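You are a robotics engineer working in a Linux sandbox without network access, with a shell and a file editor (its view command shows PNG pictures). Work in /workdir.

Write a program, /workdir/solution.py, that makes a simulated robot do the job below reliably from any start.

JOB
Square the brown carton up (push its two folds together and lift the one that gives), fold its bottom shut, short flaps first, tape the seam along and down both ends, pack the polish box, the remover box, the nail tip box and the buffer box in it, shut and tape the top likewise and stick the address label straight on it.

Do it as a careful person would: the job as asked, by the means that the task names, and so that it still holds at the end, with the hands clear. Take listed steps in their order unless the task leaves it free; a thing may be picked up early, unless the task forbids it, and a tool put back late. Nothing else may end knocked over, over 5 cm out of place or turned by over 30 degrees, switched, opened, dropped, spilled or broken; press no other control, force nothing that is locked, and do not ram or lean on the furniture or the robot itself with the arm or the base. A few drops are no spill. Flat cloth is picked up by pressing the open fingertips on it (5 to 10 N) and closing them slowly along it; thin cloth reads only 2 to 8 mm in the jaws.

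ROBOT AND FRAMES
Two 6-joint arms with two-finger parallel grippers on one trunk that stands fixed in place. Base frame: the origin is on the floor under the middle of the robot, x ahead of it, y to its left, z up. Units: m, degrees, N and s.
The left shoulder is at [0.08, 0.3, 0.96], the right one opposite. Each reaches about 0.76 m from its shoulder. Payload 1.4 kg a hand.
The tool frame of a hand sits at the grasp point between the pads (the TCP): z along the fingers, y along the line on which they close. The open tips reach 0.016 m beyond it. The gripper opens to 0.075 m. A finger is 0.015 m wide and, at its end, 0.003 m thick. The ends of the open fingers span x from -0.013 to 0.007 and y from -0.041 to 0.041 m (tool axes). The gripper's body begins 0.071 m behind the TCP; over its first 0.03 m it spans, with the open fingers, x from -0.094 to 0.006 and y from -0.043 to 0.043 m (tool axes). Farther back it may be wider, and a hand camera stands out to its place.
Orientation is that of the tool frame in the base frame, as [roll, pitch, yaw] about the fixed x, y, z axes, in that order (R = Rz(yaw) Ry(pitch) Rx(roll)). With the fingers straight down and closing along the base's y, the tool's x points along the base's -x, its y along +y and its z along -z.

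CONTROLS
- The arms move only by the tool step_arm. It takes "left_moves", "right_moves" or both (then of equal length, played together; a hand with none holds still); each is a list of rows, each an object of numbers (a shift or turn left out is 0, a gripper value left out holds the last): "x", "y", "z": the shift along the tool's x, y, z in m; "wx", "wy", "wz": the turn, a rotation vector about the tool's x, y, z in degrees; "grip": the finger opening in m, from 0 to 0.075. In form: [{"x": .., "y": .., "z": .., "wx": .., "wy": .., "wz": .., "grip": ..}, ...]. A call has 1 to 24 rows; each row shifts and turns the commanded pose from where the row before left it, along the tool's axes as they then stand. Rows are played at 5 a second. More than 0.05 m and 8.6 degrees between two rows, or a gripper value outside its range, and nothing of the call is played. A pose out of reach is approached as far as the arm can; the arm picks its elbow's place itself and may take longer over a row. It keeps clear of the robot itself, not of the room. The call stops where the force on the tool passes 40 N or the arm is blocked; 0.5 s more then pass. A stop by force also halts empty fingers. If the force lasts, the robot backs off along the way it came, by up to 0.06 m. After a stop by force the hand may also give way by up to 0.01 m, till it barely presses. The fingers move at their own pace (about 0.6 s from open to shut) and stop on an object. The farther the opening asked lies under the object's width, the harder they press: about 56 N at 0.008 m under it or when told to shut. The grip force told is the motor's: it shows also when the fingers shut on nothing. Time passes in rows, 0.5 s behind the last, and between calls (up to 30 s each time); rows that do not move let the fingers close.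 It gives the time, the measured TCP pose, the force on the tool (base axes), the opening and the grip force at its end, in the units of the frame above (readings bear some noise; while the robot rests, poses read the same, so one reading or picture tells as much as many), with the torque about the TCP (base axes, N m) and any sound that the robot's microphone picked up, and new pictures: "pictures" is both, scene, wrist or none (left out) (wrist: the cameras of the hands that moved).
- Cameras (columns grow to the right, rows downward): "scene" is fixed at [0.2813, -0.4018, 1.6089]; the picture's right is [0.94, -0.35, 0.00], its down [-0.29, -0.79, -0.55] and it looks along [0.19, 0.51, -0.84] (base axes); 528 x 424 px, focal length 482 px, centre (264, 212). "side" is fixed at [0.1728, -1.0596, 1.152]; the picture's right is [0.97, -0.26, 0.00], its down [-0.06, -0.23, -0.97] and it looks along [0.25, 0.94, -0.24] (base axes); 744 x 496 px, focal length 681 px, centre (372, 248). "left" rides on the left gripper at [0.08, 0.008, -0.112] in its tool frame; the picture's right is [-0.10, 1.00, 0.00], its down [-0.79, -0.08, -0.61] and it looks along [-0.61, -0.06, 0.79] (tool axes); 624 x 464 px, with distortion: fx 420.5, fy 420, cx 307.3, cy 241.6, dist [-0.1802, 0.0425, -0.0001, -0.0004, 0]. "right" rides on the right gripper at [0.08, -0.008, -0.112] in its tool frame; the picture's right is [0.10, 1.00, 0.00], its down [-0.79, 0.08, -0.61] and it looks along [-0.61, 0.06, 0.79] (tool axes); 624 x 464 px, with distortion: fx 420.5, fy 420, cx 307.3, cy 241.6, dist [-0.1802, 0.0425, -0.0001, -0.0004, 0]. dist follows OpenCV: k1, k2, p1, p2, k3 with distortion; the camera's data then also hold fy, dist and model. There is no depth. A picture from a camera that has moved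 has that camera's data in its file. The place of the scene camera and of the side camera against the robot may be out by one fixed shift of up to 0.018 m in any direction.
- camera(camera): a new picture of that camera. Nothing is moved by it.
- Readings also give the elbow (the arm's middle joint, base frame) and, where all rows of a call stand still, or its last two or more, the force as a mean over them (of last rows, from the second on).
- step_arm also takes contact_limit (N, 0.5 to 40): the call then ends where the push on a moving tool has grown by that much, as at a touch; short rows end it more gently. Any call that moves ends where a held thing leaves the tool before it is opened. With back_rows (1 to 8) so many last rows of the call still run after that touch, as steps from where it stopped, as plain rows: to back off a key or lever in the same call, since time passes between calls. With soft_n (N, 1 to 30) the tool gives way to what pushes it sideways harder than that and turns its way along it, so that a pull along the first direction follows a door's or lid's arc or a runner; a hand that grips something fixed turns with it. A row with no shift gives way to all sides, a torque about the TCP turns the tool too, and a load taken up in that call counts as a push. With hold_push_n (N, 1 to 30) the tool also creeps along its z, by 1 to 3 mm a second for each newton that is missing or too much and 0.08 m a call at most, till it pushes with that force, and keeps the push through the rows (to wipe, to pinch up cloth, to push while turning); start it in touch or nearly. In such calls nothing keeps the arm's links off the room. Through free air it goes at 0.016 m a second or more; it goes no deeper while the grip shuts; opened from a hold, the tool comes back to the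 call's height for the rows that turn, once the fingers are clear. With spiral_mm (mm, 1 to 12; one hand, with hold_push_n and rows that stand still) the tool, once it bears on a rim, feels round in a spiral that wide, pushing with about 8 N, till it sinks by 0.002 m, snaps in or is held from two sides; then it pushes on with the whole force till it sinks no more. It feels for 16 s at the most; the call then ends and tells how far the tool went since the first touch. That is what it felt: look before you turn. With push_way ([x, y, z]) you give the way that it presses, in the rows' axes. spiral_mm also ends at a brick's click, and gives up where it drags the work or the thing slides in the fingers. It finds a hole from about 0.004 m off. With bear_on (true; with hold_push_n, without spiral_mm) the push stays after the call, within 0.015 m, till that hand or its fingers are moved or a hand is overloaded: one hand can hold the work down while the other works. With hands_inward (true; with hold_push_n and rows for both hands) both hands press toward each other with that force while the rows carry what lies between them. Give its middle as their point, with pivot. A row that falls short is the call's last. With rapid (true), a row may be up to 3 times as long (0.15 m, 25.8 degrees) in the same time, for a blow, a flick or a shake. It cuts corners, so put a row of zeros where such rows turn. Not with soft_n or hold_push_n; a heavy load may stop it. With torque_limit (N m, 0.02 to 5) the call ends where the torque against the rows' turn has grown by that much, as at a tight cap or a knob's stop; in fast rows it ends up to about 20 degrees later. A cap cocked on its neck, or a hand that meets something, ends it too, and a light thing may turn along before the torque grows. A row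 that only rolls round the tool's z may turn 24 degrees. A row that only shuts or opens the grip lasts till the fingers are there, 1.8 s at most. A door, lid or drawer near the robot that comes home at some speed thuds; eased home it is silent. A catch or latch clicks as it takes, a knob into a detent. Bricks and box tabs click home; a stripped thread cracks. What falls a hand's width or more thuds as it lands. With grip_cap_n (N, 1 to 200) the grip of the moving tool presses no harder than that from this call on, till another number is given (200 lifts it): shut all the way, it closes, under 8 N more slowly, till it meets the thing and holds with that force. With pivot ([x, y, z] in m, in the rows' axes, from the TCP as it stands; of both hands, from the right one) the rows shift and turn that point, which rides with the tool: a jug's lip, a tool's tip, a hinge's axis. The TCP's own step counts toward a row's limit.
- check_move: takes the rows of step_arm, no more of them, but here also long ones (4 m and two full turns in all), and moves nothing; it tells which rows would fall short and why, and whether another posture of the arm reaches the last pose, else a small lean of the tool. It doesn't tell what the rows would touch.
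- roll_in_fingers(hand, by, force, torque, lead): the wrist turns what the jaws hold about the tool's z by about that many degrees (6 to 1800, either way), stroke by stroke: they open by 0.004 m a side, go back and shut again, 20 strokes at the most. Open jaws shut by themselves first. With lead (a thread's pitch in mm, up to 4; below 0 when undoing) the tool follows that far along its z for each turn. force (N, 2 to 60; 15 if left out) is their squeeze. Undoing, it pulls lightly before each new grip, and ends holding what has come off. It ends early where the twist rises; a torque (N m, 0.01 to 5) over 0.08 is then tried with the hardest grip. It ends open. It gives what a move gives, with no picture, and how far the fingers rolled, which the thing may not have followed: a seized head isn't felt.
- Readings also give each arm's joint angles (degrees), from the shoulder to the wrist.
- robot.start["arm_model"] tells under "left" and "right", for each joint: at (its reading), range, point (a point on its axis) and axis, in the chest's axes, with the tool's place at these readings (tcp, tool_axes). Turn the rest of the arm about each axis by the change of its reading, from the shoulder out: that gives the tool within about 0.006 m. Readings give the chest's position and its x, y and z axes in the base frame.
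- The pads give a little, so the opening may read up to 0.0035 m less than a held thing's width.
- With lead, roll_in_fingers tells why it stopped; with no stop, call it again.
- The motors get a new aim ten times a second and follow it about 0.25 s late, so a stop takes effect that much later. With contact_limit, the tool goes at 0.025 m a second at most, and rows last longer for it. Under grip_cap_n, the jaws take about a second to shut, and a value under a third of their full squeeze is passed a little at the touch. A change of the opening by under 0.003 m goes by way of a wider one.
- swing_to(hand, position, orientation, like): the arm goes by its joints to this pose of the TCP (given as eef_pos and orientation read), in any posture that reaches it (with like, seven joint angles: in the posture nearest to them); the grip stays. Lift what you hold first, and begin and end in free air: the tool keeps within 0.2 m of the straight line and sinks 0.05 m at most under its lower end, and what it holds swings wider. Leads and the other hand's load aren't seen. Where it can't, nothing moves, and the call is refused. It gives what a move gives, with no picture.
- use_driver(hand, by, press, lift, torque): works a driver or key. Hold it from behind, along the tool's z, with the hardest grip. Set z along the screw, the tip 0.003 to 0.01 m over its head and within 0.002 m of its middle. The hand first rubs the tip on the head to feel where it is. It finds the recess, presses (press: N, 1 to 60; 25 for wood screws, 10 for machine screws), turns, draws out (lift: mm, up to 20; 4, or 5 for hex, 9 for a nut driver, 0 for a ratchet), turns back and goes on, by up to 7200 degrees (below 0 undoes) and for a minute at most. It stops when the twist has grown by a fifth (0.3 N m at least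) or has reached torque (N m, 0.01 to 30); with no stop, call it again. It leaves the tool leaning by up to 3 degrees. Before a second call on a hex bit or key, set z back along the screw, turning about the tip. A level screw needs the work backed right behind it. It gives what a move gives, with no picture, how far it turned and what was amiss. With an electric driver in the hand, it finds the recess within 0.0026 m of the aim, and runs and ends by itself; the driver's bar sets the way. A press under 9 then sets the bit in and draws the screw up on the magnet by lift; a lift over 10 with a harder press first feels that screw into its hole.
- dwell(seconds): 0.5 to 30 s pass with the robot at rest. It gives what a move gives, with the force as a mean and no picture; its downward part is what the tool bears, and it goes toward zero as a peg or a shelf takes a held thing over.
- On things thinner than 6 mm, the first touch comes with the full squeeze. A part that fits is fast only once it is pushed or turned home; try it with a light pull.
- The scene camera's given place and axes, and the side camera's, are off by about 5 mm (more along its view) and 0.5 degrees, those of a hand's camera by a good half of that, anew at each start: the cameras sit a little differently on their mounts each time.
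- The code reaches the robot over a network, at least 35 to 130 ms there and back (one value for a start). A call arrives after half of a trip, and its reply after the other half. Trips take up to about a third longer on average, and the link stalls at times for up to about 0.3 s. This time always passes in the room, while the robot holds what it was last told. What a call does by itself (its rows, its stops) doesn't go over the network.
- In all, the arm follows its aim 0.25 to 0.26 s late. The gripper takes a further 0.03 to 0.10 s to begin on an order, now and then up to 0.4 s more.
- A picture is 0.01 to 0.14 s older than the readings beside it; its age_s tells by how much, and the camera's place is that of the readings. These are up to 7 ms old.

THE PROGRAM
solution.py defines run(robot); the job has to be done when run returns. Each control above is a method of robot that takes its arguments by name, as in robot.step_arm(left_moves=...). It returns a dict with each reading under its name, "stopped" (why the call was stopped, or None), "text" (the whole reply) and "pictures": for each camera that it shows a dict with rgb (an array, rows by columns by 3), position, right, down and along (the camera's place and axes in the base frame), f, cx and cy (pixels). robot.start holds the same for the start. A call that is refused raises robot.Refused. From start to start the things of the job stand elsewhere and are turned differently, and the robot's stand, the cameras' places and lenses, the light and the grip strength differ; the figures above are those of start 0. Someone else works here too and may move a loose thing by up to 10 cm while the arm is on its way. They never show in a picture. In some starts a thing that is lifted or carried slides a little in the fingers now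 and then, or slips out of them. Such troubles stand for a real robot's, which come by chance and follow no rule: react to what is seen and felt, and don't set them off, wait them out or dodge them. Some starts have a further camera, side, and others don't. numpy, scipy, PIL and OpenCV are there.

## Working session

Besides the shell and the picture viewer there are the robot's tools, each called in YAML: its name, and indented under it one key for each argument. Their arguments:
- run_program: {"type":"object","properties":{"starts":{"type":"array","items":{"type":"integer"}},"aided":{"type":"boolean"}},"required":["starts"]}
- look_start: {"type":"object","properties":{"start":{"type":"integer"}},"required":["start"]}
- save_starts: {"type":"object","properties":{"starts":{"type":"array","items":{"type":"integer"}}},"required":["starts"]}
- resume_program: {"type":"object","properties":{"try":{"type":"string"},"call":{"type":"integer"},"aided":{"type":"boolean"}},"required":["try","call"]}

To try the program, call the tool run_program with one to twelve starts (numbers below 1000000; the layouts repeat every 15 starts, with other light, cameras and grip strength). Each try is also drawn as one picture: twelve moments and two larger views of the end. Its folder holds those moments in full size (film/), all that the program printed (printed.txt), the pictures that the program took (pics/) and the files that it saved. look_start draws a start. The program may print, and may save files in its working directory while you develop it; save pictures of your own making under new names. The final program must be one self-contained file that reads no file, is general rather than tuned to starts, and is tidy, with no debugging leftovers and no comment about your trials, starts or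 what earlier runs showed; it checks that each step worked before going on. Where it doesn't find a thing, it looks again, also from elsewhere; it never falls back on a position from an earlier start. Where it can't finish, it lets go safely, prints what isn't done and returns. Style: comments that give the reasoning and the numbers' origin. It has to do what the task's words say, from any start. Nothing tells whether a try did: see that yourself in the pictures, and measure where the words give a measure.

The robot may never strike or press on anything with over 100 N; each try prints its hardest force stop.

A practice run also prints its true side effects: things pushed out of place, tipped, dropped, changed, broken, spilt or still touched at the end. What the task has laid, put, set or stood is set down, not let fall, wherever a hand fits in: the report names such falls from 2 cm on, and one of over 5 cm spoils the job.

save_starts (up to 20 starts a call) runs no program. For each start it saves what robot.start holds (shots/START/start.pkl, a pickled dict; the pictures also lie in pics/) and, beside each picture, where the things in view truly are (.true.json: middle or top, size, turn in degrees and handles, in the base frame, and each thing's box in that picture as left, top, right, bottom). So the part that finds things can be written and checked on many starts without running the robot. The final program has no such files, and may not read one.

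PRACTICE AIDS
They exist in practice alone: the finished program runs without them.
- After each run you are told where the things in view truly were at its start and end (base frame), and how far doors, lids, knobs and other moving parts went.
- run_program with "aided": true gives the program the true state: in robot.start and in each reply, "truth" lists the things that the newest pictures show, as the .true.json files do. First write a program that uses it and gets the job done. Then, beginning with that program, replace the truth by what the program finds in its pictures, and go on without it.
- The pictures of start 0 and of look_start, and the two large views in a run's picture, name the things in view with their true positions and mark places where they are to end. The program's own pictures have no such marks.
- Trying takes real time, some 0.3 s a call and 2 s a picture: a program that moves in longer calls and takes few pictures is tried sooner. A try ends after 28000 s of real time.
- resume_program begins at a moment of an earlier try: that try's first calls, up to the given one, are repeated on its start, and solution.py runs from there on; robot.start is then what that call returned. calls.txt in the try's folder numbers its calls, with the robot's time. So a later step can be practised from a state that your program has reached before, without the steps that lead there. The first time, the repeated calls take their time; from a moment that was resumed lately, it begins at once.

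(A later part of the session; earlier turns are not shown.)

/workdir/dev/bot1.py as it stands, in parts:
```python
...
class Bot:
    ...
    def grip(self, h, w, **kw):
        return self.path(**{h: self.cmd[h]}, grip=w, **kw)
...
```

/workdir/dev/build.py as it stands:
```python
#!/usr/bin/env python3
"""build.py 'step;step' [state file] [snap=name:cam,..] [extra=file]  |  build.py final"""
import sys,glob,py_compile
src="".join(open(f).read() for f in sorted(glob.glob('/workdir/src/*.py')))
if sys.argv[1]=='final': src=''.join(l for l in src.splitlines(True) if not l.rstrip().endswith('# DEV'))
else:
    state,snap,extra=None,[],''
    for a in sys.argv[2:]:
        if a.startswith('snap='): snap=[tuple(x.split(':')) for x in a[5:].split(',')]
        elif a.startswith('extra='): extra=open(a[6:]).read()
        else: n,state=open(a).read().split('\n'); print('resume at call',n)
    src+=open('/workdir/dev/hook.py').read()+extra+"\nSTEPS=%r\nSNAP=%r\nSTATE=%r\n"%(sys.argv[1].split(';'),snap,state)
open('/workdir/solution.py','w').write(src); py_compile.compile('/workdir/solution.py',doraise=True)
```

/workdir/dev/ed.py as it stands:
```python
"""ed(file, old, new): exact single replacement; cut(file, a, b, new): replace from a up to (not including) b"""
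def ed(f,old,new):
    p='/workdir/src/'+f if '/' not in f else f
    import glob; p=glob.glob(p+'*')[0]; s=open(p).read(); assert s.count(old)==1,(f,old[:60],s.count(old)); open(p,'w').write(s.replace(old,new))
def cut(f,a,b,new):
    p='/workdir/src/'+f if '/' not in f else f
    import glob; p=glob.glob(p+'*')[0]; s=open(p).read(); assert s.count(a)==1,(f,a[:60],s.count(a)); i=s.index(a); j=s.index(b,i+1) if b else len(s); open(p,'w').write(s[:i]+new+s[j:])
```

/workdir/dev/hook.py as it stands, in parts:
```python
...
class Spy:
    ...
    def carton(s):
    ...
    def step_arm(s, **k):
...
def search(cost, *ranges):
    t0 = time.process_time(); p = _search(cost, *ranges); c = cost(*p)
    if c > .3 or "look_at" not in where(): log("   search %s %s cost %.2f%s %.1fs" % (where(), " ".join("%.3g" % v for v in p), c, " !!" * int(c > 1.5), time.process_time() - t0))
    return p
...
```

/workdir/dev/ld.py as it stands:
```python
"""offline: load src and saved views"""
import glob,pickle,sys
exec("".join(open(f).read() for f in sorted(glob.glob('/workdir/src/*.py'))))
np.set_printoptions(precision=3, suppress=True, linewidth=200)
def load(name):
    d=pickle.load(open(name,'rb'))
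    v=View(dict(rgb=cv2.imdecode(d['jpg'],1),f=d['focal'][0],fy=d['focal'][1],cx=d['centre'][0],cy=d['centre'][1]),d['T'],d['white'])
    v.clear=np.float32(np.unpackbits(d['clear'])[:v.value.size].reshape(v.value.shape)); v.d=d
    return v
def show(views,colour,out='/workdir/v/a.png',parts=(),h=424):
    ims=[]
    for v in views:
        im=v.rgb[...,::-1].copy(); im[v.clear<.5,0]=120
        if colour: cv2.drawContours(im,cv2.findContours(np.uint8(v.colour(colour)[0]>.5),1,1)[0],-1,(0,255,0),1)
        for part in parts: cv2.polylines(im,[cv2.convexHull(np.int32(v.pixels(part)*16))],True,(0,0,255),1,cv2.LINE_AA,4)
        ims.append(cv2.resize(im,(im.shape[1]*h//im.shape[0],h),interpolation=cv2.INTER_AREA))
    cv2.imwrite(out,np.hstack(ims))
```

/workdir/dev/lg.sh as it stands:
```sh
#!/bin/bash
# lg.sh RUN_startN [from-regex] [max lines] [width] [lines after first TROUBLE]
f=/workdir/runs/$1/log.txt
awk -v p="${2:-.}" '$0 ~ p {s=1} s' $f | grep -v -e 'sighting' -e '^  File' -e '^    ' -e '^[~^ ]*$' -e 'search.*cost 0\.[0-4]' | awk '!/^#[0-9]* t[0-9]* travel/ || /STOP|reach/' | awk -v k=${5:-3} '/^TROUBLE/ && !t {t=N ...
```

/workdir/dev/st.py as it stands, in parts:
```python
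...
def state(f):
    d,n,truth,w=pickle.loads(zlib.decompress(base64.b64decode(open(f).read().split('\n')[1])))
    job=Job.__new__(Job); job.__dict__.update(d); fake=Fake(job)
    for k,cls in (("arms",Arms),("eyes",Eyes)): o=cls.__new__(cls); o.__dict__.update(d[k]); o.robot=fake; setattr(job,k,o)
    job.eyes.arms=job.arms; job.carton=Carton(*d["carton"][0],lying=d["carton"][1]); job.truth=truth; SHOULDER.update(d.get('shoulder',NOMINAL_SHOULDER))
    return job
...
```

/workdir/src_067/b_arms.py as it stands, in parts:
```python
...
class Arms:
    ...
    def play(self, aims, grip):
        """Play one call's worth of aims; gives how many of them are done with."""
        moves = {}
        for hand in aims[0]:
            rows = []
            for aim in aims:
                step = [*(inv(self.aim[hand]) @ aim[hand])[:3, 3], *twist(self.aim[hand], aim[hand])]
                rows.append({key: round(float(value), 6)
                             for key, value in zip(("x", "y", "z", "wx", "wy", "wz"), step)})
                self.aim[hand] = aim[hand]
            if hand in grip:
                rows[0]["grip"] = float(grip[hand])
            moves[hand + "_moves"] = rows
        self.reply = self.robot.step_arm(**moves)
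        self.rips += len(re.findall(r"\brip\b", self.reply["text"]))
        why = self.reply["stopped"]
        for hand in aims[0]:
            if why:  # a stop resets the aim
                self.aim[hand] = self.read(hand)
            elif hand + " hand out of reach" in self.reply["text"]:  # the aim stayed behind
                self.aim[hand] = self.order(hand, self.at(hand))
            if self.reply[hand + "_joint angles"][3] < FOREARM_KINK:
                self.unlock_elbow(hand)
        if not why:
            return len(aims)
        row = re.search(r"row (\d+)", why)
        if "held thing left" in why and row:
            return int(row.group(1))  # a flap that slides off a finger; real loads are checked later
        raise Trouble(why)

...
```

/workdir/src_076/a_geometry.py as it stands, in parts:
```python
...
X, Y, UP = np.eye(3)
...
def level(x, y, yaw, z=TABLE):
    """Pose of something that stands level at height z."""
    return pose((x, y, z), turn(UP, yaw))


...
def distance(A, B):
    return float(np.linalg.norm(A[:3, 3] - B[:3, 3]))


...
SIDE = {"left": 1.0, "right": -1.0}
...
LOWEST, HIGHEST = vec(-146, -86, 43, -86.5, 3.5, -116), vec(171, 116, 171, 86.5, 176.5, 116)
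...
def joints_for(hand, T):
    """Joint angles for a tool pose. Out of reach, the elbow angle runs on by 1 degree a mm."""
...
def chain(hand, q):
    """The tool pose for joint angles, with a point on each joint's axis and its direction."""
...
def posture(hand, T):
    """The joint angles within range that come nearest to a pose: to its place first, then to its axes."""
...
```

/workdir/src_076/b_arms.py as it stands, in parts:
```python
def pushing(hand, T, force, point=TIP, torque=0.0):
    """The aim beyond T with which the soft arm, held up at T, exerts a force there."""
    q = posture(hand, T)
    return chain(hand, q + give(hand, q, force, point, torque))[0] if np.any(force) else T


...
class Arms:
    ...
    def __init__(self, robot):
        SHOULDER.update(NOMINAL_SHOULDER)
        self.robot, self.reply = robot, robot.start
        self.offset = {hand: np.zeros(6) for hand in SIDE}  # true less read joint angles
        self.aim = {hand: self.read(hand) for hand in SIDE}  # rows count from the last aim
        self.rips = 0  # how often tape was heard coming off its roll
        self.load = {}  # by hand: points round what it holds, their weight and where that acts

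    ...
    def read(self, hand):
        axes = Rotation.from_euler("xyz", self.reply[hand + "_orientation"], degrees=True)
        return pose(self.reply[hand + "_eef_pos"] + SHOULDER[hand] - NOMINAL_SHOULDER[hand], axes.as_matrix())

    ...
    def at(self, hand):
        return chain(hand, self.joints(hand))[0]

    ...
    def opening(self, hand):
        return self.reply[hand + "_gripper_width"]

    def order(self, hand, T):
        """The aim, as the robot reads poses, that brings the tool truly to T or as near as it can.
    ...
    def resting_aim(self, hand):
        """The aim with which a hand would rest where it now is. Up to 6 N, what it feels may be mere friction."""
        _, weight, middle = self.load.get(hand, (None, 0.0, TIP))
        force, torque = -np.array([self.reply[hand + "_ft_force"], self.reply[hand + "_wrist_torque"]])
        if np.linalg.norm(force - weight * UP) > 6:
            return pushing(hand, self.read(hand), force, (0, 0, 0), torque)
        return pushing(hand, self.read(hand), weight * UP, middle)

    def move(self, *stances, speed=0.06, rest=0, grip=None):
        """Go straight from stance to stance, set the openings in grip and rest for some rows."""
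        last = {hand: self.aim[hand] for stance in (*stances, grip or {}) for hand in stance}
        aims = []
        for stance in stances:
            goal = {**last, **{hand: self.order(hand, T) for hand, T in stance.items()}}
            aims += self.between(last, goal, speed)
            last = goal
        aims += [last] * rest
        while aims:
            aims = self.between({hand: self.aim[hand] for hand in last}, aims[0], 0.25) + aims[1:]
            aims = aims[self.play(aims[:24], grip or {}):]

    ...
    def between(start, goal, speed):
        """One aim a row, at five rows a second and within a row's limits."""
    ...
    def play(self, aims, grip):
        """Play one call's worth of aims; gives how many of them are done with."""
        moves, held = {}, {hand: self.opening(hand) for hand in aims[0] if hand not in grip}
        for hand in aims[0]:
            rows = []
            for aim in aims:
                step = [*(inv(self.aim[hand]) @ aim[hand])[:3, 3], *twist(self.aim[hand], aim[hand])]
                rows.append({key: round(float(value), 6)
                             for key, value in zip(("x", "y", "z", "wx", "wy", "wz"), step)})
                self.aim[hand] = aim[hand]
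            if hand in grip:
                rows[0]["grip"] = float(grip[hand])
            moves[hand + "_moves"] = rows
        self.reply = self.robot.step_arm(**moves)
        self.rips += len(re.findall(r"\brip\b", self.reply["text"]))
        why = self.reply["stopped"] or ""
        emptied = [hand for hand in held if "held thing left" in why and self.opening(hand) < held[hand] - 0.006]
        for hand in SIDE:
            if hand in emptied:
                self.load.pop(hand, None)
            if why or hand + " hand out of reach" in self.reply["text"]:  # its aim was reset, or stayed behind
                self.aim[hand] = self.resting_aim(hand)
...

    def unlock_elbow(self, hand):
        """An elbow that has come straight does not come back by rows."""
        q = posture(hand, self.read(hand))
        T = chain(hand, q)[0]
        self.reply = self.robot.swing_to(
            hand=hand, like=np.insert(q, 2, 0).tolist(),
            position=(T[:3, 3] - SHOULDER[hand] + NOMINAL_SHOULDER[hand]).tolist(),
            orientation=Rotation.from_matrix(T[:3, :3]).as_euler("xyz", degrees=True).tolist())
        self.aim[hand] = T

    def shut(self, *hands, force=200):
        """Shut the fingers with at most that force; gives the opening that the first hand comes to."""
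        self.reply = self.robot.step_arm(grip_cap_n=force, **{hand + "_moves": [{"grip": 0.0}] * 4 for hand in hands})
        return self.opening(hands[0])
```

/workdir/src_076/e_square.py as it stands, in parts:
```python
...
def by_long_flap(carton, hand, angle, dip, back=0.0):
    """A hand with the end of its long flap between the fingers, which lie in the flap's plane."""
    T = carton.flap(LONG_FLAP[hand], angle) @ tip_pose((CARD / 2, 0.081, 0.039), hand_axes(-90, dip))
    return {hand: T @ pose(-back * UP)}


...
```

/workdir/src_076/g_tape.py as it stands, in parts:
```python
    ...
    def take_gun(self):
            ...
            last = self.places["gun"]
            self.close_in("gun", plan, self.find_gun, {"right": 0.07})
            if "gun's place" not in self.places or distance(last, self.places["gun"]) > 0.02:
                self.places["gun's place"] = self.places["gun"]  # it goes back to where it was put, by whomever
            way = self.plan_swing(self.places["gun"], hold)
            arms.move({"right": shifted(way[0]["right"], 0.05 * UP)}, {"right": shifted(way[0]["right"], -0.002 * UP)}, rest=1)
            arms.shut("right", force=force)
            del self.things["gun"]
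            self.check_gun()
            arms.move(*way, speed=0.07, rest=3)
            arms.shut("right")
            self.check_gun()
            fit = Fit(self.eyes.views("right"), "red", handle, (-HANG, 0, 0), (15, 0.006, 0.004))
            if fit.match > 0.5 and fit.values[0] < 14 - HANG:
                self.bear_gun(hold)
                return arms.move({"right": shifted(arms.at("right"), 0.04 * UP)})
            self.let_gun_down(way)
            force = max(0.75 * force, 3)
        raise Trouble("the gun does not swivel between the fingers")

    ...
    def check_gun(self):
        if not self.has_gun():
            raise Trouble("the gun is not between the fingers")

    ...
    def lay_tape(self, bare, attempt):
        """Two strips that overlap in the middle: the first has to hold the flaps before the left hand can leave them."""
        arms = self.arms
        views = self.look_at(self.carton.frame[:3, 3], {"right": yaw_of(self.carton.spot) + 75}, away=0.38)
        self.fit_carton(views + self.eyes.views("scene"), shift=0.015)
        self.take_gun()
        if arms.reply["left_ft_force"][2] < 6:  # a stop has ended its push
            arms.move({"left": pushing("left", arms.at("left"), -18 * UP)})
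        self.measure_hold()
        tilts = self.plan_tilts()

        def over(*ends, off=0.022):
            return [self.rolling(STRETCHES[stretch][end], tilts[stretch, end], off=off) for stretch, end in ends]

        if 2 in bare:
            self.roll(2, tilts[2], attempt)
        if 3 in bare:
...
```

```bash
cd /workdir; grep -v "^#" runs/077_start22/log.txt | cut -c1-200 | head -60
```

```text
== probe(job) (call 50)
  PROBE [  3.   8. -22.] 24  [-11.8, 34.4, 0.0, 44.5, 72.1, 92.3, -9.3]
  PROBE [  5.   9. -29.] 31  [-14.6, 17.0, 0.0, 72.2, 51.9, 85.0, -10.7]
  PROBE [ 10.   9. -38.] 40  [-16.4, 2.5, 0.0, 96.7, 27.1, 80.9, -10.0]
  PROBE [ 18.   8. -45.] 49  [-18.4, -7.7, 0.0, 116.6, 2.8, 76.5, -7.7]
  PROBE [ 24.   6. -49.] 54  [-19.8, -12.2, 0.0, 128.8, -15.4, 73.5, -5.5]
  PROBE [ 30.   4. -51.] 59  [-21.1, -13.2, 0.0, 139.6, -35.8, 71.6, -2.2]
  PROBE [ 37.   2. -52.] 64 BLOCKED [-21.6, -10.1, 0.0, 148.8, -58.9, 70.7, 1.7]
  PROBE [ 44.  -1. -52.] 68 BLOCKED [-22.3, -0.3, 0.0, 154.6, -85.5, 70.1, 5.7]
time: 93.1
left_eef_pos: [0.4136, 0.1181, 0.9872]
left_orientation: [-177.6, 12.0, -152.6]
left_ft_force: [0.0, -0.5, 1.5]
left_mean force: [0.15, 0.1, 0.05]
left_wrist_torque: [0.01, 0.0, 0.0]
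left_gripper_width: 0.0749
left_grasp_force: 0.0
left_joint angles: [25.6, 25.9, 0.0, 70.0, 74.9, 98.0, 52.1]
left_elbow: [0.1818, 0.2396, 1.2]
right_eef_pos: [0.4607, -0.3989, 1.0712]
right_orientation: [-4.9, 70.0, -6.3]
right_ft_force: [-0.8, -0.4, 0.3]
right_mean force: [-0.13, 0.19, 0.92]
right_wrist_torque: [0.03, -0.01, -0.01]
right_gripper_width: 0.0751
right_grasp_force: 0.0
right_joint angles: [-22.3, -0.3, 0.0, 154.6, -85.5, 70.1, 5.7]
right_elbow: [0.0764, -0.3085, 1.2253]
right joints allow a turn about the tool's z of: [30.0, -40.0]
chest position: [-0.0, 0.0, 0.96]
chest axes: [[1.0, 0.0, 0.0], [0.0, 1.0, 0.0], [0.0, 0.0, 1.0]]
stops so far: 2
stopped in row 4 (right hand): the arm was blocked; the commanded pose is now the measured one
  PROBE [ 33.  -2. -40.] 52  [-0.8, -17.9, 0.0, 135.5, -38.6, 31.3, 2.5]
  PROBE [ 21.  -2. -38.] 43  [2.6, -15.7, 0.0, 115.1, 6.8, 37.2, -20.1]
  PROBE [ 13.  -4. -34.] 37  [7.2, -7.5, 0.0, 95.0, 35.9, 48.0, -31.1]
  PROBE [  7.  -8. -31.] 32  [13.1, 3.5, 0.0, 74.9, 57.1, 60.9, -35.2]
  PROBE [ 13. -19. -37.] 44  [34.1, 15.0, 0.0, 62.0, 53.0, 115.0, 27.4]
  PROBE [ 20. -16. -43.] 50  [37.9, 1.6, 0.0, 88.5, 26.0, 124.1, 23.4]
  PROBE [ 29. -11. -46.] 56  [41.0, -6.8, 0.0, 109.7, -3.4, 131.1, 14.9]
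  PROBE [ 38.  -3. -46.] 60 BLOCKED [43.3, -8.9, 0.0, 127.4, -38.5, 135.0, 2.2]
  PROBE [ 39.   1. -53.] 66 BLOCKED [-22.8, 11.0, 0.0, 133.4, -64.8, 108.9, 2.0]
  PROBE [ 29.   5. -51.] 59  [-23.3, 6.5, 0.0, 121.3, -32.3, 108.1, 6.0]
  PROBE [ 20.   9. -47.] 52  [-24.5, 10.0, 0.0, 103.2, -2.8, 105.3, 9.3]
```

```bash
cd /workdir; cat > /tmp/e.py <<'E'
exec(open('/workdir/dev/ed.py').read())
ed('b_','''        self.rips = 0 ''','''        self.lapsed = {}  # aims that a harmless stop has undone; the next move takes them up again
        self.rips = 0 ''')
ed('b_',"last = {hand: self.aim[hand] for stance","last = {hand: (self.aim | self.lapsed)[hand] for stance")
ed('b_','''            aims = self.between({hand: self.aim[hand] for hand in last}, aims[0], 0.25) + aims[1:]
''','''            aims = [self.lapsed | aim for aim in aims]
            aims = self.between(self.aim, aims[0], 0.25) + aims[1:]
''')
ed('b_','''        moves, held = {}, {hand: self.opening(hand) for hand in aims[0] if hand not in grip}
''','''        moves = {}
''')
cut('b_','        self.reply = self.robot.step_arm(**moves)','    def unlock_elbow','''        return self.step(SIDE.keys() - grip.keys(), **moves) or len(aims)

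    def step(self, holding, **call):
        """Call step_arm, in which the hands in holding keep their grip. Gives the row of a harmless stop."""
        aims, held = dict(self.aim), {hand: self.opening(hand) for hand in holding}
        self.reply = self.robot.step_arm(**call)
        why, text = self.reply["stopped"] or "", self.reply["text"]
        self.rips += len(re.findall(r"\\brip\\b", text))
        emptied = [hand for hand in held if "held thing left" in why and self.opening(hand) < held[hand] - 0.006]
        for hand in SIDE:
            if hand in emptied:
                self.load.pop(hand, None)
            if why or hand + " hand out of reach" in text:  # its aim was reset, or stayed behind
                self.aim[hand] = self.resting_aim(hand)
            if self.reply[hand + "_joint angles"][3] < LOWEST[2] - 18:
                self.unlock_elbow(hand)
        # A flap that slides off an open finger counts as a lost thing, and an arm with much play
        # as blocked, though it keeps up with its aim.
        keeps_up = all(distance(aims[hand], self.read(hand)) < 0.07 for hand in SIDE if hand + " hand" in why)
        harmless = "held thing left" in why or "blocked;" in why and keeps_up
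        self.lapsed = {hand: aims[hand] for hand in SIDE if harmless and hand not in emptied}
        if emptied or why and not harmless:
            raise (Slip if emptied else Trouble)(why)
        row = re.search(r"row (\\d+)", why)
        return row and int(row.group(1))

''')
ed('b_','''        self.reply = self.robot.step_arm(grip_cap_n=force, **{hand + "_moves": [{"grip": 0.0}] * 4 for hand in hands})
''','''        lapsed = self.lapsed
        self.step((), grip_cap_n=force, **{hand + "_moves": [{"grip": 0.0}] * 4 for hand in hands})
        self.lapsed |= lapsed
''')
ed('g_','''        if arms.reply["left_ft_force"][2] < 6:  # a stop has ended its push
            arms.move({"left": pushing("left", arms.at("left"), -18 * UP)})
''','')
ed('g_','''                self.check_gun()
                if np.linalg.norm(error)''','''                self.check_gun()
                if arms.lapsed:  # the hand has sagged since
                    continue
                if np.linalg.norm(error)''')
E
python3 /tmp/e.py; sed -n 1,60p dev/hook.py | grep -n "play\|_getframe\|skip\|\"move\"" | cut -c1-220; python3 dev/build.py 'tape_seam;stand_upright' runs/076_start22/state_shut_flaps.txt; grep -n "taken_from\|rips" dev/hook.py | cut -c1-200
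```

```text
8:    f = sys._getframe(1); out = []
resume at call 129
```

```bash
cd /workdir; dev/lg.sh 076_start27 "== shut_flaps" 42 175 22 | grep -v "follow.*[0-9] $"
```

```text
== shut_flaps (call 84)
 search shutting_spot:1534 .412 -.0583 -10.8 15.4 2.28 cost .51
 fit44 fit_carton:938 card m0.98 .350 -.058 -3.9 3.9 -2.1 true C[ .349 -.056 .864] y-5 p90 w89
#90 carry_by_short_flaps:1512 L[.355 .056 .952] w50 R[.339 -.168 .952] w50 
#91 pinch:1498 L[.355 .055 .952] w3 R[.339 -.166 .952] w2 | C[.349 -.055 .864] y-5 p90 w89 lB-5 rB-8 
#92 carry_by_short_flaps:1514 L[.43 .047 .953] w3 R[.391 -.162 .954] w2 | C[.412 -.059 .866] y-11 p90 w90 
#93 fold_short_flaps:1554 L[.424 .028 .961] w40 R[.393 -.144 .962] w40 | C[.412 -.059 .864] y-11 p90 w90 
#94 fold_short_flaps:1559 L[.418 -.014 .913] e[7 -2 5] F[1 1 5] w40 R[.402 -.102 .915] e[8 0 7] F[0 -1 5] w40 | C[.414 -.058 .864] y-11 p90 w88 lB100 rB100 
#95 fold_short_flaps:1562 L[.424 .012 .908] e[4 -8 8] | C[.414 -.058 .864] y-11 p90 w88 lB96 rB100 
#96 fold_short_flaps:1563 R[.411 -.063 .923] w74 | C[.414 -.058 .864] y-11 p90 w88 lB96 rB95 
#97 fold_short_flaps:1564 R[.411 -.06 .91 ] w74 | C[.414 -.058 .864] y-11 p90 w88 lB96 rB94 
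#100 take_hold:1600 L[.502 .006 .948] F[4 1 0] w45 
#101 pinch:1498 L[.504 .007 .947] w3 | C[.413 -.058 .864] y-10 p90 w88 lB94 rB94 
#102 bend:1592 L[.473 .014 .934] w3 | C[.409 -.055 .864] y-9 p90 w88 bB50 lB94 rB94 
 search choose:813 2.12 cost .52
#105 take_hold:1600 R[.315 -.16 .951] e[-5 -37 5] w44 right hand out of reach, approached as far as the arm can: row 1 (row 1: joint 5 at its end (1 is at the shoulder); short
#106 pinch:1498 R[.314 -.16 .952] 
TROUBLE pinch:1500 a flap is not between the fingers
#107 back_off:880 L[.471 .013 .937] w15 R[.314 -.159 .952] | C[.394 -.057 .864] y-7 p90 w88 bB31 lB81 rB88 
#108 back_off:884 L[.474 .068 .969] e[0 0 -4] w15 R[.306 -.211 .985] | C[.427 -.029 .867] y7 p90 r2 w88 bB24 lB78 rB88 
 fit45 fit_carton:938 card m0.95 .426 -.021 4.7 -1.8 56.3 17.3 59.3 9.1 -1.8 true C[ .429 -.024 .867] y4 p88 r1 w88 bB21 lB76 rB88
#116 fold_short_flaps:1557 L[.419 .035 .957] w40 R[.429 -.073 .956] w40 
#117 fold_short_flaps:1559 L[.419 .019 .914] e[6 -6 6] w40 R[.423 -.062 .913] e[3 4 5] w40 | C[.431 -.024 .867] y5 p88 r1 w88 bB21 lB104 rB103 
#118 fold_short_flaps:1562 L[.419 .049 .91 ] e[7 -9 10] F[0 -1 4] | C[.43 -.025 .867] y5 p88 r1 w88 bB21 lB100 rB103 
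#119 fold_short_flaps:1563 R[.425 -.025 .921] w75 | C[.431 -.024 .867] y5 p89 r1 w87 bB21 lB100 rB98 
#120 fold_short_flaps:1564 R[.425 -.021 .908] w75 | C[.431 -.024 .867] y5 p89 r1 w87 bB21 lB100 rB97 
#123 take_hold:1600 L[.484 .066 .948] w45 
#124 pinch:1498 L[.488 .067 .95 ] e[4 1 1] w2 | C[.43 -.024 .867] y6 p88 r1 w87 bB17 lB98 rB96 
#125 bend:1592 L[.469 .066 .938] e[4 2 1] w2 | C[.429 -.023 .867] y7 p88 r1 w87 bB50 lB98 rB96 
 search choose:813 5.23 cost 38.44 !!
```

```bash
cd /workdir; grep "^#10[3-5]" runs/076_start27/log.txt | sed -E 's/\| C.*(right hand)/\1/' | cut -c1-300; grep -B4 "TROUBLE pinch" runs/076_start17/log.txt | sed -E 's/\| C.*(right hand)/\1/' | cut -c1-250; cat > /tmp/t1.py <<'E'
exec(open('/workdir/dev/st.py').read())
np.set_printoptions(precision=1,suppress=True)
job=state('runs/076_start27/state_stand_bottom_up.txt'); a=job.arms; print(a.offset['right'])
c=job.carton.at(level(.412,-.0583,-10.8))
for ang,back in ((0,.04),(0,.03),(0,.02),(0,.01),(0,0),(25,0),(52,0),(74,0)):
    T=by_long_flap(c,'right',ang,2.12,back)['right']; o=a.order('right',T)
    print(ang,back,joints_for('right',T),posture('right',T),joints_for('right',o),'%.0f'%(1000*distance(T,chain('right',joints_for('right',o)+a.offset['right'])[0])))
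E
python3 /tmp/t1.py
```

```text
#103 t218 follow:840<travel:830 R[.344 -.297 1.062] e[-1 3 0] F[1 0 1] w74 | C[.406 -.055 .865] y-10 p89 r-0 w88 bB49 fB0 lB85 rB89 bT1 lT0 
#104 t222 follow:841<travel:830 R[.313 -.163 .952] e[-1 -1 1] F[0 1 0] w44 | C[.406 -.056 .865] y-10 p89 r-0 w88 bB49 fB0 lB85 rB89 lT0 rT0 
#105 t223 take_hold:1600<fold_long_flaps:1622 R[.315 -.16 .951] e[-5 -37 5] F[1 0 -1] w44 right hand out of reach, approached as far as the arm can: row 1 (row 1: joint 5 at its end (1 is at the shoulder); short by .007
#102 t226 follow:840<travel:830 R[.359 -.296 1.058] e[-1 -1 1] F[-1 0 -1] w74 | C[.462 -.04 .864] y-4 p90 r-0 w88 bB50 fB0 lB86 rB88 bT1 lT0 
#103 t230 follow:841<travel:830 R[.375 -.156 .953] e[-2 -2 2] F[1 0 0] w44 | C[.462 -.04 .864] y-4 p90 r0 w88 bB50 fB0 lB86 rB88 lT0 
#104 t232 take_hold:1600<fold_long_flaps:1622 R[.377 -.141 .952] e[-2 -26 2] F[2 0 0] w44 right hand out of reach, approached as far as the arm can: row 3 (row 3: joint 5 at its end (1 is at the shoulder); short by .005
#105 t234 pinch:1498<take_hold:1601 R[.377 -.14 .952] e[0 0 0] F[1 -1 0] w0 
TROUBLE pinch:1500<take_hold:1601 a flap is not between the fingers
[ 0.1 -0.   0.5 -1.   0.9 -2.9]
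0 0.04 [-10.9   1.7 138.6  42.8   2.1 -93.1] [-10.6  -0.3 139.5  38.8   3.5 -87.9] [-10.5  -1.6 139.6  37.    3.5 -81.5] 0
0 0.03 [ -8.4  -6.9 154.2 -15.9   3.2 -41.3] [ -8.3  -7.2 154.4 -16.4   3.5 -40.8] [ -8.3  -8.  154.5 -16.6   3.6 -36.4] 0
0 0.02 [ -5.9  -4.5 158.8 -41.    5.4 -23.2] [ -5.9  -4.5 158.8 -41.    5.4 -23.2] [ -5.9  -4.5 158.3 -39.9   4.4 -20.3] 0
0 0.01 [ -3.4  -2.2 160.2 -52.    7.7 -15.9] [ -3.4  -2.2 160.2 -52.    7.7 -15.9] [ -3.4  -2.1 159.6 -51.    6.8 -12.9] 0
0 0 [ -0.9  -0.4 160.6 -57.9  10.1 -12. ] [ -0.9  -0.4 160.6 -57.9  10.1 -12. ] [ -1.   -0.4 160.  -56.9   9.2  -9.1] 0
25 0 [ -2.3   8.6 152.4 -56.7   7.8  10.9] [ -2.3   8.6 152.4 -56.7   7.8  10.9] [ -2.4   8.6 151.9 -55.7   6.9  13.8] 0
52 0 [ -3.2  21.  145.9 -64.4   6.   39.6] [ -3.2  21.  145.9 -64.4   6.   39.6] [ -3.3  21.  145.4 -63.4   5.1  42.5] 0
74 0 [ -3.6  32.6 142.5 -78.5   5.2  67.5] [ -3.6  32.6 142.5 -78.5   5.2  67.5] [ -3.7  32.6 141.9 -77.5   4.2  70.4] 0
```

```bash
cd /workdir && ls && wc -l src/*.py && cat dev/build.py && cat dev/all.sh
```

```text
__pycache__
dev
pics
runs
shots
solution.py
src
src_067
src_072
src_075
src_076
start0
v
   280 src/a_geometry.py
   155 src/b_arms.py
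   312 src/c_vision.py
   388 src/d_bench.py
   365 src/e_square.py
   151 src/f_close.py
   272 src/g_tape.py
   134 src/h_pack.py
   167 src/i_label.py
    44 src/z_run.py
  2268 total
#!/usr/bin/env python3
"""build.py 'step;step' [state file] [snap=name:cam,..] [extra=file]  |  build.py final"""
import sys,glob,py_compile
src="".join(open(f).read() for f in sorted(glob.glob('/workdir/src/*.py')))
if sys.argv[1]=='final': src=''.join(l for l in src.splitlines(True) if not l.rstrip().endswith('# DEV'))
else:
    state,snap,extra=None,[],''
    for a in sys.argv[2:]:
        if a.startswith('snap='): snap=[tuple(x.split(':')) for x in a[5:].split(',')]
        elif a.startswith('extra='): extra=open(a[6:]).read()
        else: n,state=open(a).read().split('\n'); print('resume at call',n)
    src+=open('/workdir/dev/hook.py').read()+extra+"\nSTEPS=%r\nSNAP=%r\nSTATE=%r\n"%(sys.argv[1].split(';'),snap,state)
open('/workdir/solution.py','w').write(src); py_compile.compile('/workdir/solution.py',doraise=True)
dev/build.py 'survey;square_up;stand_bottom_up;shut_flaps;tape_seam;stand_upright;pack;job.shut_flaps( );job.tape_seam( );stick_label;clear_hands' "$@"
```

```bash
cd /workdir && cat src/b_arms.py
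```

```text
def pushing(hand, T, force, point=TIP, torque=0.0):
    """The aim beyond T with which the soft arm, held up at T, exerts a force there."""
    q = posture(hand, T)
    return chain(hand, q + give(hand, q, force, point, torque))[0] if np.any(force) else T


class Trouble(Exception):
    """A step did not work."""


class Slip(Trouble):
    """A hand lost what it held."""


class Arms:
    """Moves the hands. A stance is a dict of true tool poses by hand; a hand left out holds still."""

    def __init__(self, robot):
        SHOULDER.update(NOMINAL_SHOULDER)
        self.robot, self.reply = robot, robot.start
        self.offset = {hand: np.zeros(6) for hand in SIDE}  # true less read joint angles
        self.aim = {hand: self.read(hand) for hand in SIDE}  # rows count from the last aim
        self.lapsed = {}  # aims that a harmless stop has undone; the next move takes them up again
        self.rips = 0  # how often tape was heard coming off its roll
        self.load = {}  # by hand: points round what it holds, their weight and where that acts

    def correct(self, hand, offset):
        shift = misplacement(hand, offset)
        self.offset[hand], self.aim[hand] = offset, shifted(self.aim[hand], shift)
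        SHOULDER[hand] = NOMINAL_SHOULDER[hand] + shift

    def read(self, hand):
        axes = Rotation.from_euler("xyz", self.reply[hand + "_orientation"], degrees=True)
        return pose(self.reply[hand + "_eef_pos"] + SHOULDER[hand] - NOMINAL_SHOULDER[hand], axes.as_matrix())

    def joints(self, hand):
        return joints_for(hand, self.read(hand)) + self.offset[hand]

    def at(self, hand):
        return chain(hand, self.joints(hand))[0]

    def tip(self, hand, frame):
        return apply(inv(frame) @ self.at(hand), TIP)

    def opening(self, hand):
        return self.reply[hand + "_gripper_width"]

    def order(self, hand, T):
        """The aim, as the robot reads poses, that brings the tool truly to T or as near as it can.

        An aim beyond reach would be cut short unseen, and later rows would count from elsewhere.
        """
        q = posture(hand, T)
        if hand in self.load:
            _, weight, middle = self.load[hand]
            q = q + give(hand, q, weight * UP, middle)
        return chain(hand, posture(hand, chain(hand, q - self.offset[hand])[0]))[0]

    def resting_aim(self, hand):
        """The aim with which a hand would rest where it now is. Up to 6 N, what it feels may be mere friction."""
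        _, weight, middle = self.load.get(hand, (None, 0.0, TIP))
        force, torque = -np.array([self.reply[hand + "_ft_force"], self.reply[hand + "_wrist_torque"]])
        if np.linalg.norm(force - weight * UP) > 6:
            return pushing(hand, self.read(hand), force, (0, 0, 0), torque)
        return pushing(hand, self.read(hand), weight * UP, middle)

    def move(self, *stances, speed=0.06, rest=0, grip=None):
        """Go straight from stance to stance, set the openings in grip and rest for some rows."""
        last = {hand: (self.aim | self.lapsed)[hand] for stance in (*stances, grip or {}) for hand in stance}
        aims = []
        for stance in stances:
            goal = {**last, **{hand: self.order(hand, T) for hand, T in stance.items()}}
            aims += self.between(last, goal, speed)
            last = goal
        aims += [last] * rest
        while aims:
            aims = [self.lapsed | aim for aim in aims]
            aims = self.between(self.aim, aims[0], 0.25) + aims[1:]
            aims = aims[self.play(aims[:24], grip or {}):]

    def settle(self, stance):
        """A hand that rests far off its aim for no reason has lost count of that aim: count anew."""
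        for hand, T in stance.items():
            aim = self.resting_aim(hand)
            if distance(aim, self.aim[hand]) > (0.02 if hand in self.load else 0.006):
                self.aim[hand] = aim
                self.move({hand: T}, rest=1)

    @staticmethod
    def between(start, goal, speed):
        """One aim a row, at five rows a second and within a row's limits."""
        shift, angle = min(speed / 5, 0.049), min(2 + 30 * speed, 8.5)
        count = max(math.ceil(max(distance(start[hand], T) / shift,
                                  np.linalg.norm(twist(start[hand], T)) / angle, 1) - 1e-6)
                    for hand, T in goal.items())
        return [{hand: blend(start[hand], T, i / count) for hand, T in goal.items()}
                for i in range(1, count + 1)]

    def play(self, aims, grip):
        """Play one call's worth of aims; gives how many of them are done with."""
        moves = {}
        for hand in aims[0]:
            rows = []
            for aim in aims:
                step = [*(inv(self.aim[hand]) @ aim[hand])[:3, 3], *twist(self.aim[hand], aim[hand])]
                rows.append({key: round(float(value), 6)
                             for key, value in zip(("x", "y", "z", "wx", "wy", "wz"), step)})
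                self.aim[hand] = aim[hand]
            if hand in grip:
                rows[0]["grip"] = float(grip[hand])
            moves[hand + "_moves"] = rows
        return self.step(SIDE.keys() - grip.keys(), **moves) or len(aims)

    def step(self, holding, **call):
        """Call step_arm, in which the hands in holding keep their grip. Gives the row of a harmless stop."""
        aims, held = dict(self.aim), {hand: self.opening(hand) for hand in holding}
        self.reply = self.robot.step_arm(**call)
        why, text = self.reply["stopped"] or "", self.reply["text"]
        self.rips += len(re.findall(r"\brip\b", text))
        emptied = [hand for hand in held if "held thing left" in why and self.opening(hand) < held[hand] - 0.006]
        for hand in SIDE:
            if hand in emptied:
                self.load.pop(hand, None)
            if why or hand + " hand out of reach" in text:  # its aim was reset, or stayed behind
                self.aim[hand] = self.resting_aim(hand)
            if self.reply[hand + "_joint angles"][3] < LOWEST[2] - 18:
                self.unlock_elbow(hand)
        # A flap that slides off an open finger counts as a lost thing, and an arm with much play
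        # as blocked, though it keeps up with its aim.
        keeps_up = all(distance(aims[hand], self.read(hand)) < 0.07 for hand in SIDE if hand + " hand" in why)
        harmless = "held thing left" in why or "blocked;" in why and keeps_up
        self.lapsed = {hand: aims[hand] for hand in SIDE if harmless and hand not in emptied}
        if emptied or why and not harmless:
            raise (Slip if emptied else Trouble)(why)
        row = re.search(r"row (\d+)", why)
        return row and int(row.group(1))

    def unlock_elbow(self, hand):
        """An elbow that has come straight does not come back by rows."""
        q = posture(hand, self.read(hand))
        T = chain(hand, q)[0]
        self.reply = self.robot.swing_to(
            hand=hand, like=np.insert(q, 2, 0).tolist(),
            position=(T[:3, 3] - SHOULDER[hand] + NOMINAL_SHOULDER[hand]).tolist(),
            orientation=Rotation.from_matrix(T[:3, :3]).as_euler("xyz", degrees=True).tolist())
        self.aim[hand] = T

    def shut(self, *hands, force=200):
        """Shut the fingers with at most that force; gives the opening that the first hand comes to."""
        lapsed = self.lapsed
        self.step((), grip_cap_n=force, **{hand + "_moves": [{"grip": 0.0}] * 4 for hand in hands})
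        self.lapsed |= lapsed
        return self.opening(hands[0])
```

resume_program:
  try: "076_start22"
  call: 129
  aided: true

```text
start 22: the program ran to its end; ended at 629 s after 172 calls; force stops 0; side effects: none; picture: runs/078_start22/film.png
truly, at the start (base frame, m): brown carton middle [0.502, -0.121, 0.742], turned -67.0 degrees; polish box middle [0.523, 0.099, 0.763], turned 9.0 degrees; brown carton inside top [0.464, -0.137, 0.818], turned -67.0 degrees; remover box middle [0.51, 0.181, 0.765], turned 9.0 degrees; nail tip box middle [0.645, 0.119, 0.757], turned 9.0 degrees; buffer box middle [0.632, 0.201, 0.759], turned 9.0 degrees; address label middle [0.567, 0.302, 0.821], turned 9.0 degrees; brown carton left bottom flap middle [0.415, -0.125, 0.748], turned to 0.0 degrees (shut 90.0, open 0.0); brown carton front bottom flap middle [0.423, -0.154, 0.742], turned to 0.0 degrees (shut 90.0, open 0.0); brown carton left wall middle [0.491, -0.093, 0.748], turned to 2.0 degrees (shut 90.0, open 0.0); green work board middle [0.558, 0.232, 0.743], turned 9.0 degrees; brown carton back bottom flap middle [0.481, -0.292, 0.751], turned to 0.0 degrees (shut 90.0, open 0.0); label feeder middle [0.561, 0.339, 0.783], turned 9.0 degrees; brown carton left top flap middle [0.567, -0.061, 0.748], turned to 0.0 degrees (shut 90.0, open 0.0); brown carton right bottom flap middle [0.496, -0.319, 0.744], turned to -0.0 degrees (shut 90.0, open 0.0); brown carton front top flap middle [0.582, -0.087, 0.742], turned to 0.0 degrees (shut 90.0, open 0.0)
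truly, at the end (base frame, m): brown carton middle [0.462, -0.094, 0.79], turned -96.0 degrees; polish box middle [0.523, 0.099, 0.763], turned 9.0 degrees; brown carton inside top [0.385, -0.085, 0.748], turned -96.0 degrees; remover box middle [0.51, 0.181, 0.765], turned 9.0 degrees; nail tip box middle [0.645, 0.119, 0.757], turned 9.0 degrees; buffer box middle [0.632, 0.201, 0.759], turned 9.0 degrees; address label middle [0.567, 0.302, 0.821], turned 9.0 degrees; brown carton right top flap middle [0.374, -0.195, 0.873], turned to -0.0 degrees (shut 90.0, open 0.0); brown carton left top flap middle [0.397, 0.018, 0.873], turned to 0.0 degrees (shut 90.0, open 0.0); brown carton back top flap middle [0.309, -0.083, 0.877], turned to 0.3 degrees (shut 90.0, open 0.0); brown carton right wall middle [0.373, -0.195, 0.79], turned to 87.5 degrees (shut 90.0, open 0.0); brown carton left wall middle [0.396, 0.018, 0.79], turned to 87.5 degrees (shut 90.0, open 0.0); brown carton back wall middle [0.308, -0.083, 0.79], turned to 92.5 degrees (shut 90.0, open 0.0); brown carton front top flap middle [0.462, -0.094, 0.876], turned to 0.2 degrees (shut 90.0, open 0.0); brown carton right bottom flap middle [0.376, -0.157, 0.746], turned to 89.9 degrees (shut 90.0, open 0.0); brown carton left bottom flap middle [0.394, -0.02, 0.746], turned to 89.8 degrees (shut 90.0, open 0.0)
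truly, parts that move: brown carton left bottom flap turns from 90 (shut) to 0 (open) degrees: 0 at the start, 0 to 94.6 on the way, 89.8 at the end; brown carton front bottom flap turns from 90 (shut) to 0 (open) degrees: 0 at the start, -0.5 to 90.3 on the way, 90.2 at the end; brown carton left wall turns from 90 (shut) to 0 (open) degrees: 2 at the start, 2 to 135.1 on the way, 87.5 at the end; brown carton back bottom flap turns from 90 (shut) to 0 (open) degrees: 0 at the start, -0.6 to 90.3 on the way, 89.8 at the end; brown carton left top flap turns from 90 (shut) to 0 (open) degrees: 0 at the start, 0 to 0 on the way, 0 at the end; brown carton right bottom flap turns from 90 (shut) to 0 (open) degrees: -0 at the start, -4.5 to 95.8 on the way, 89.9 at the end; brown carton front top flap turns from 90 (shut) to 0 (open) degrees: 0 at the start, -0.6 to 1.2 on the way, 0.2 at the end; brown carton right wall turns from 90 (shut) to 0 (open) degrees: 2 at the start, 2 to 135.1 on the way, 87.5 at the end
C[ 0.385 -0.088  0.79 ] y-6 p-90 r-0 w88 lB90 rB90 bT0 fT0 lT0 rT-0
```

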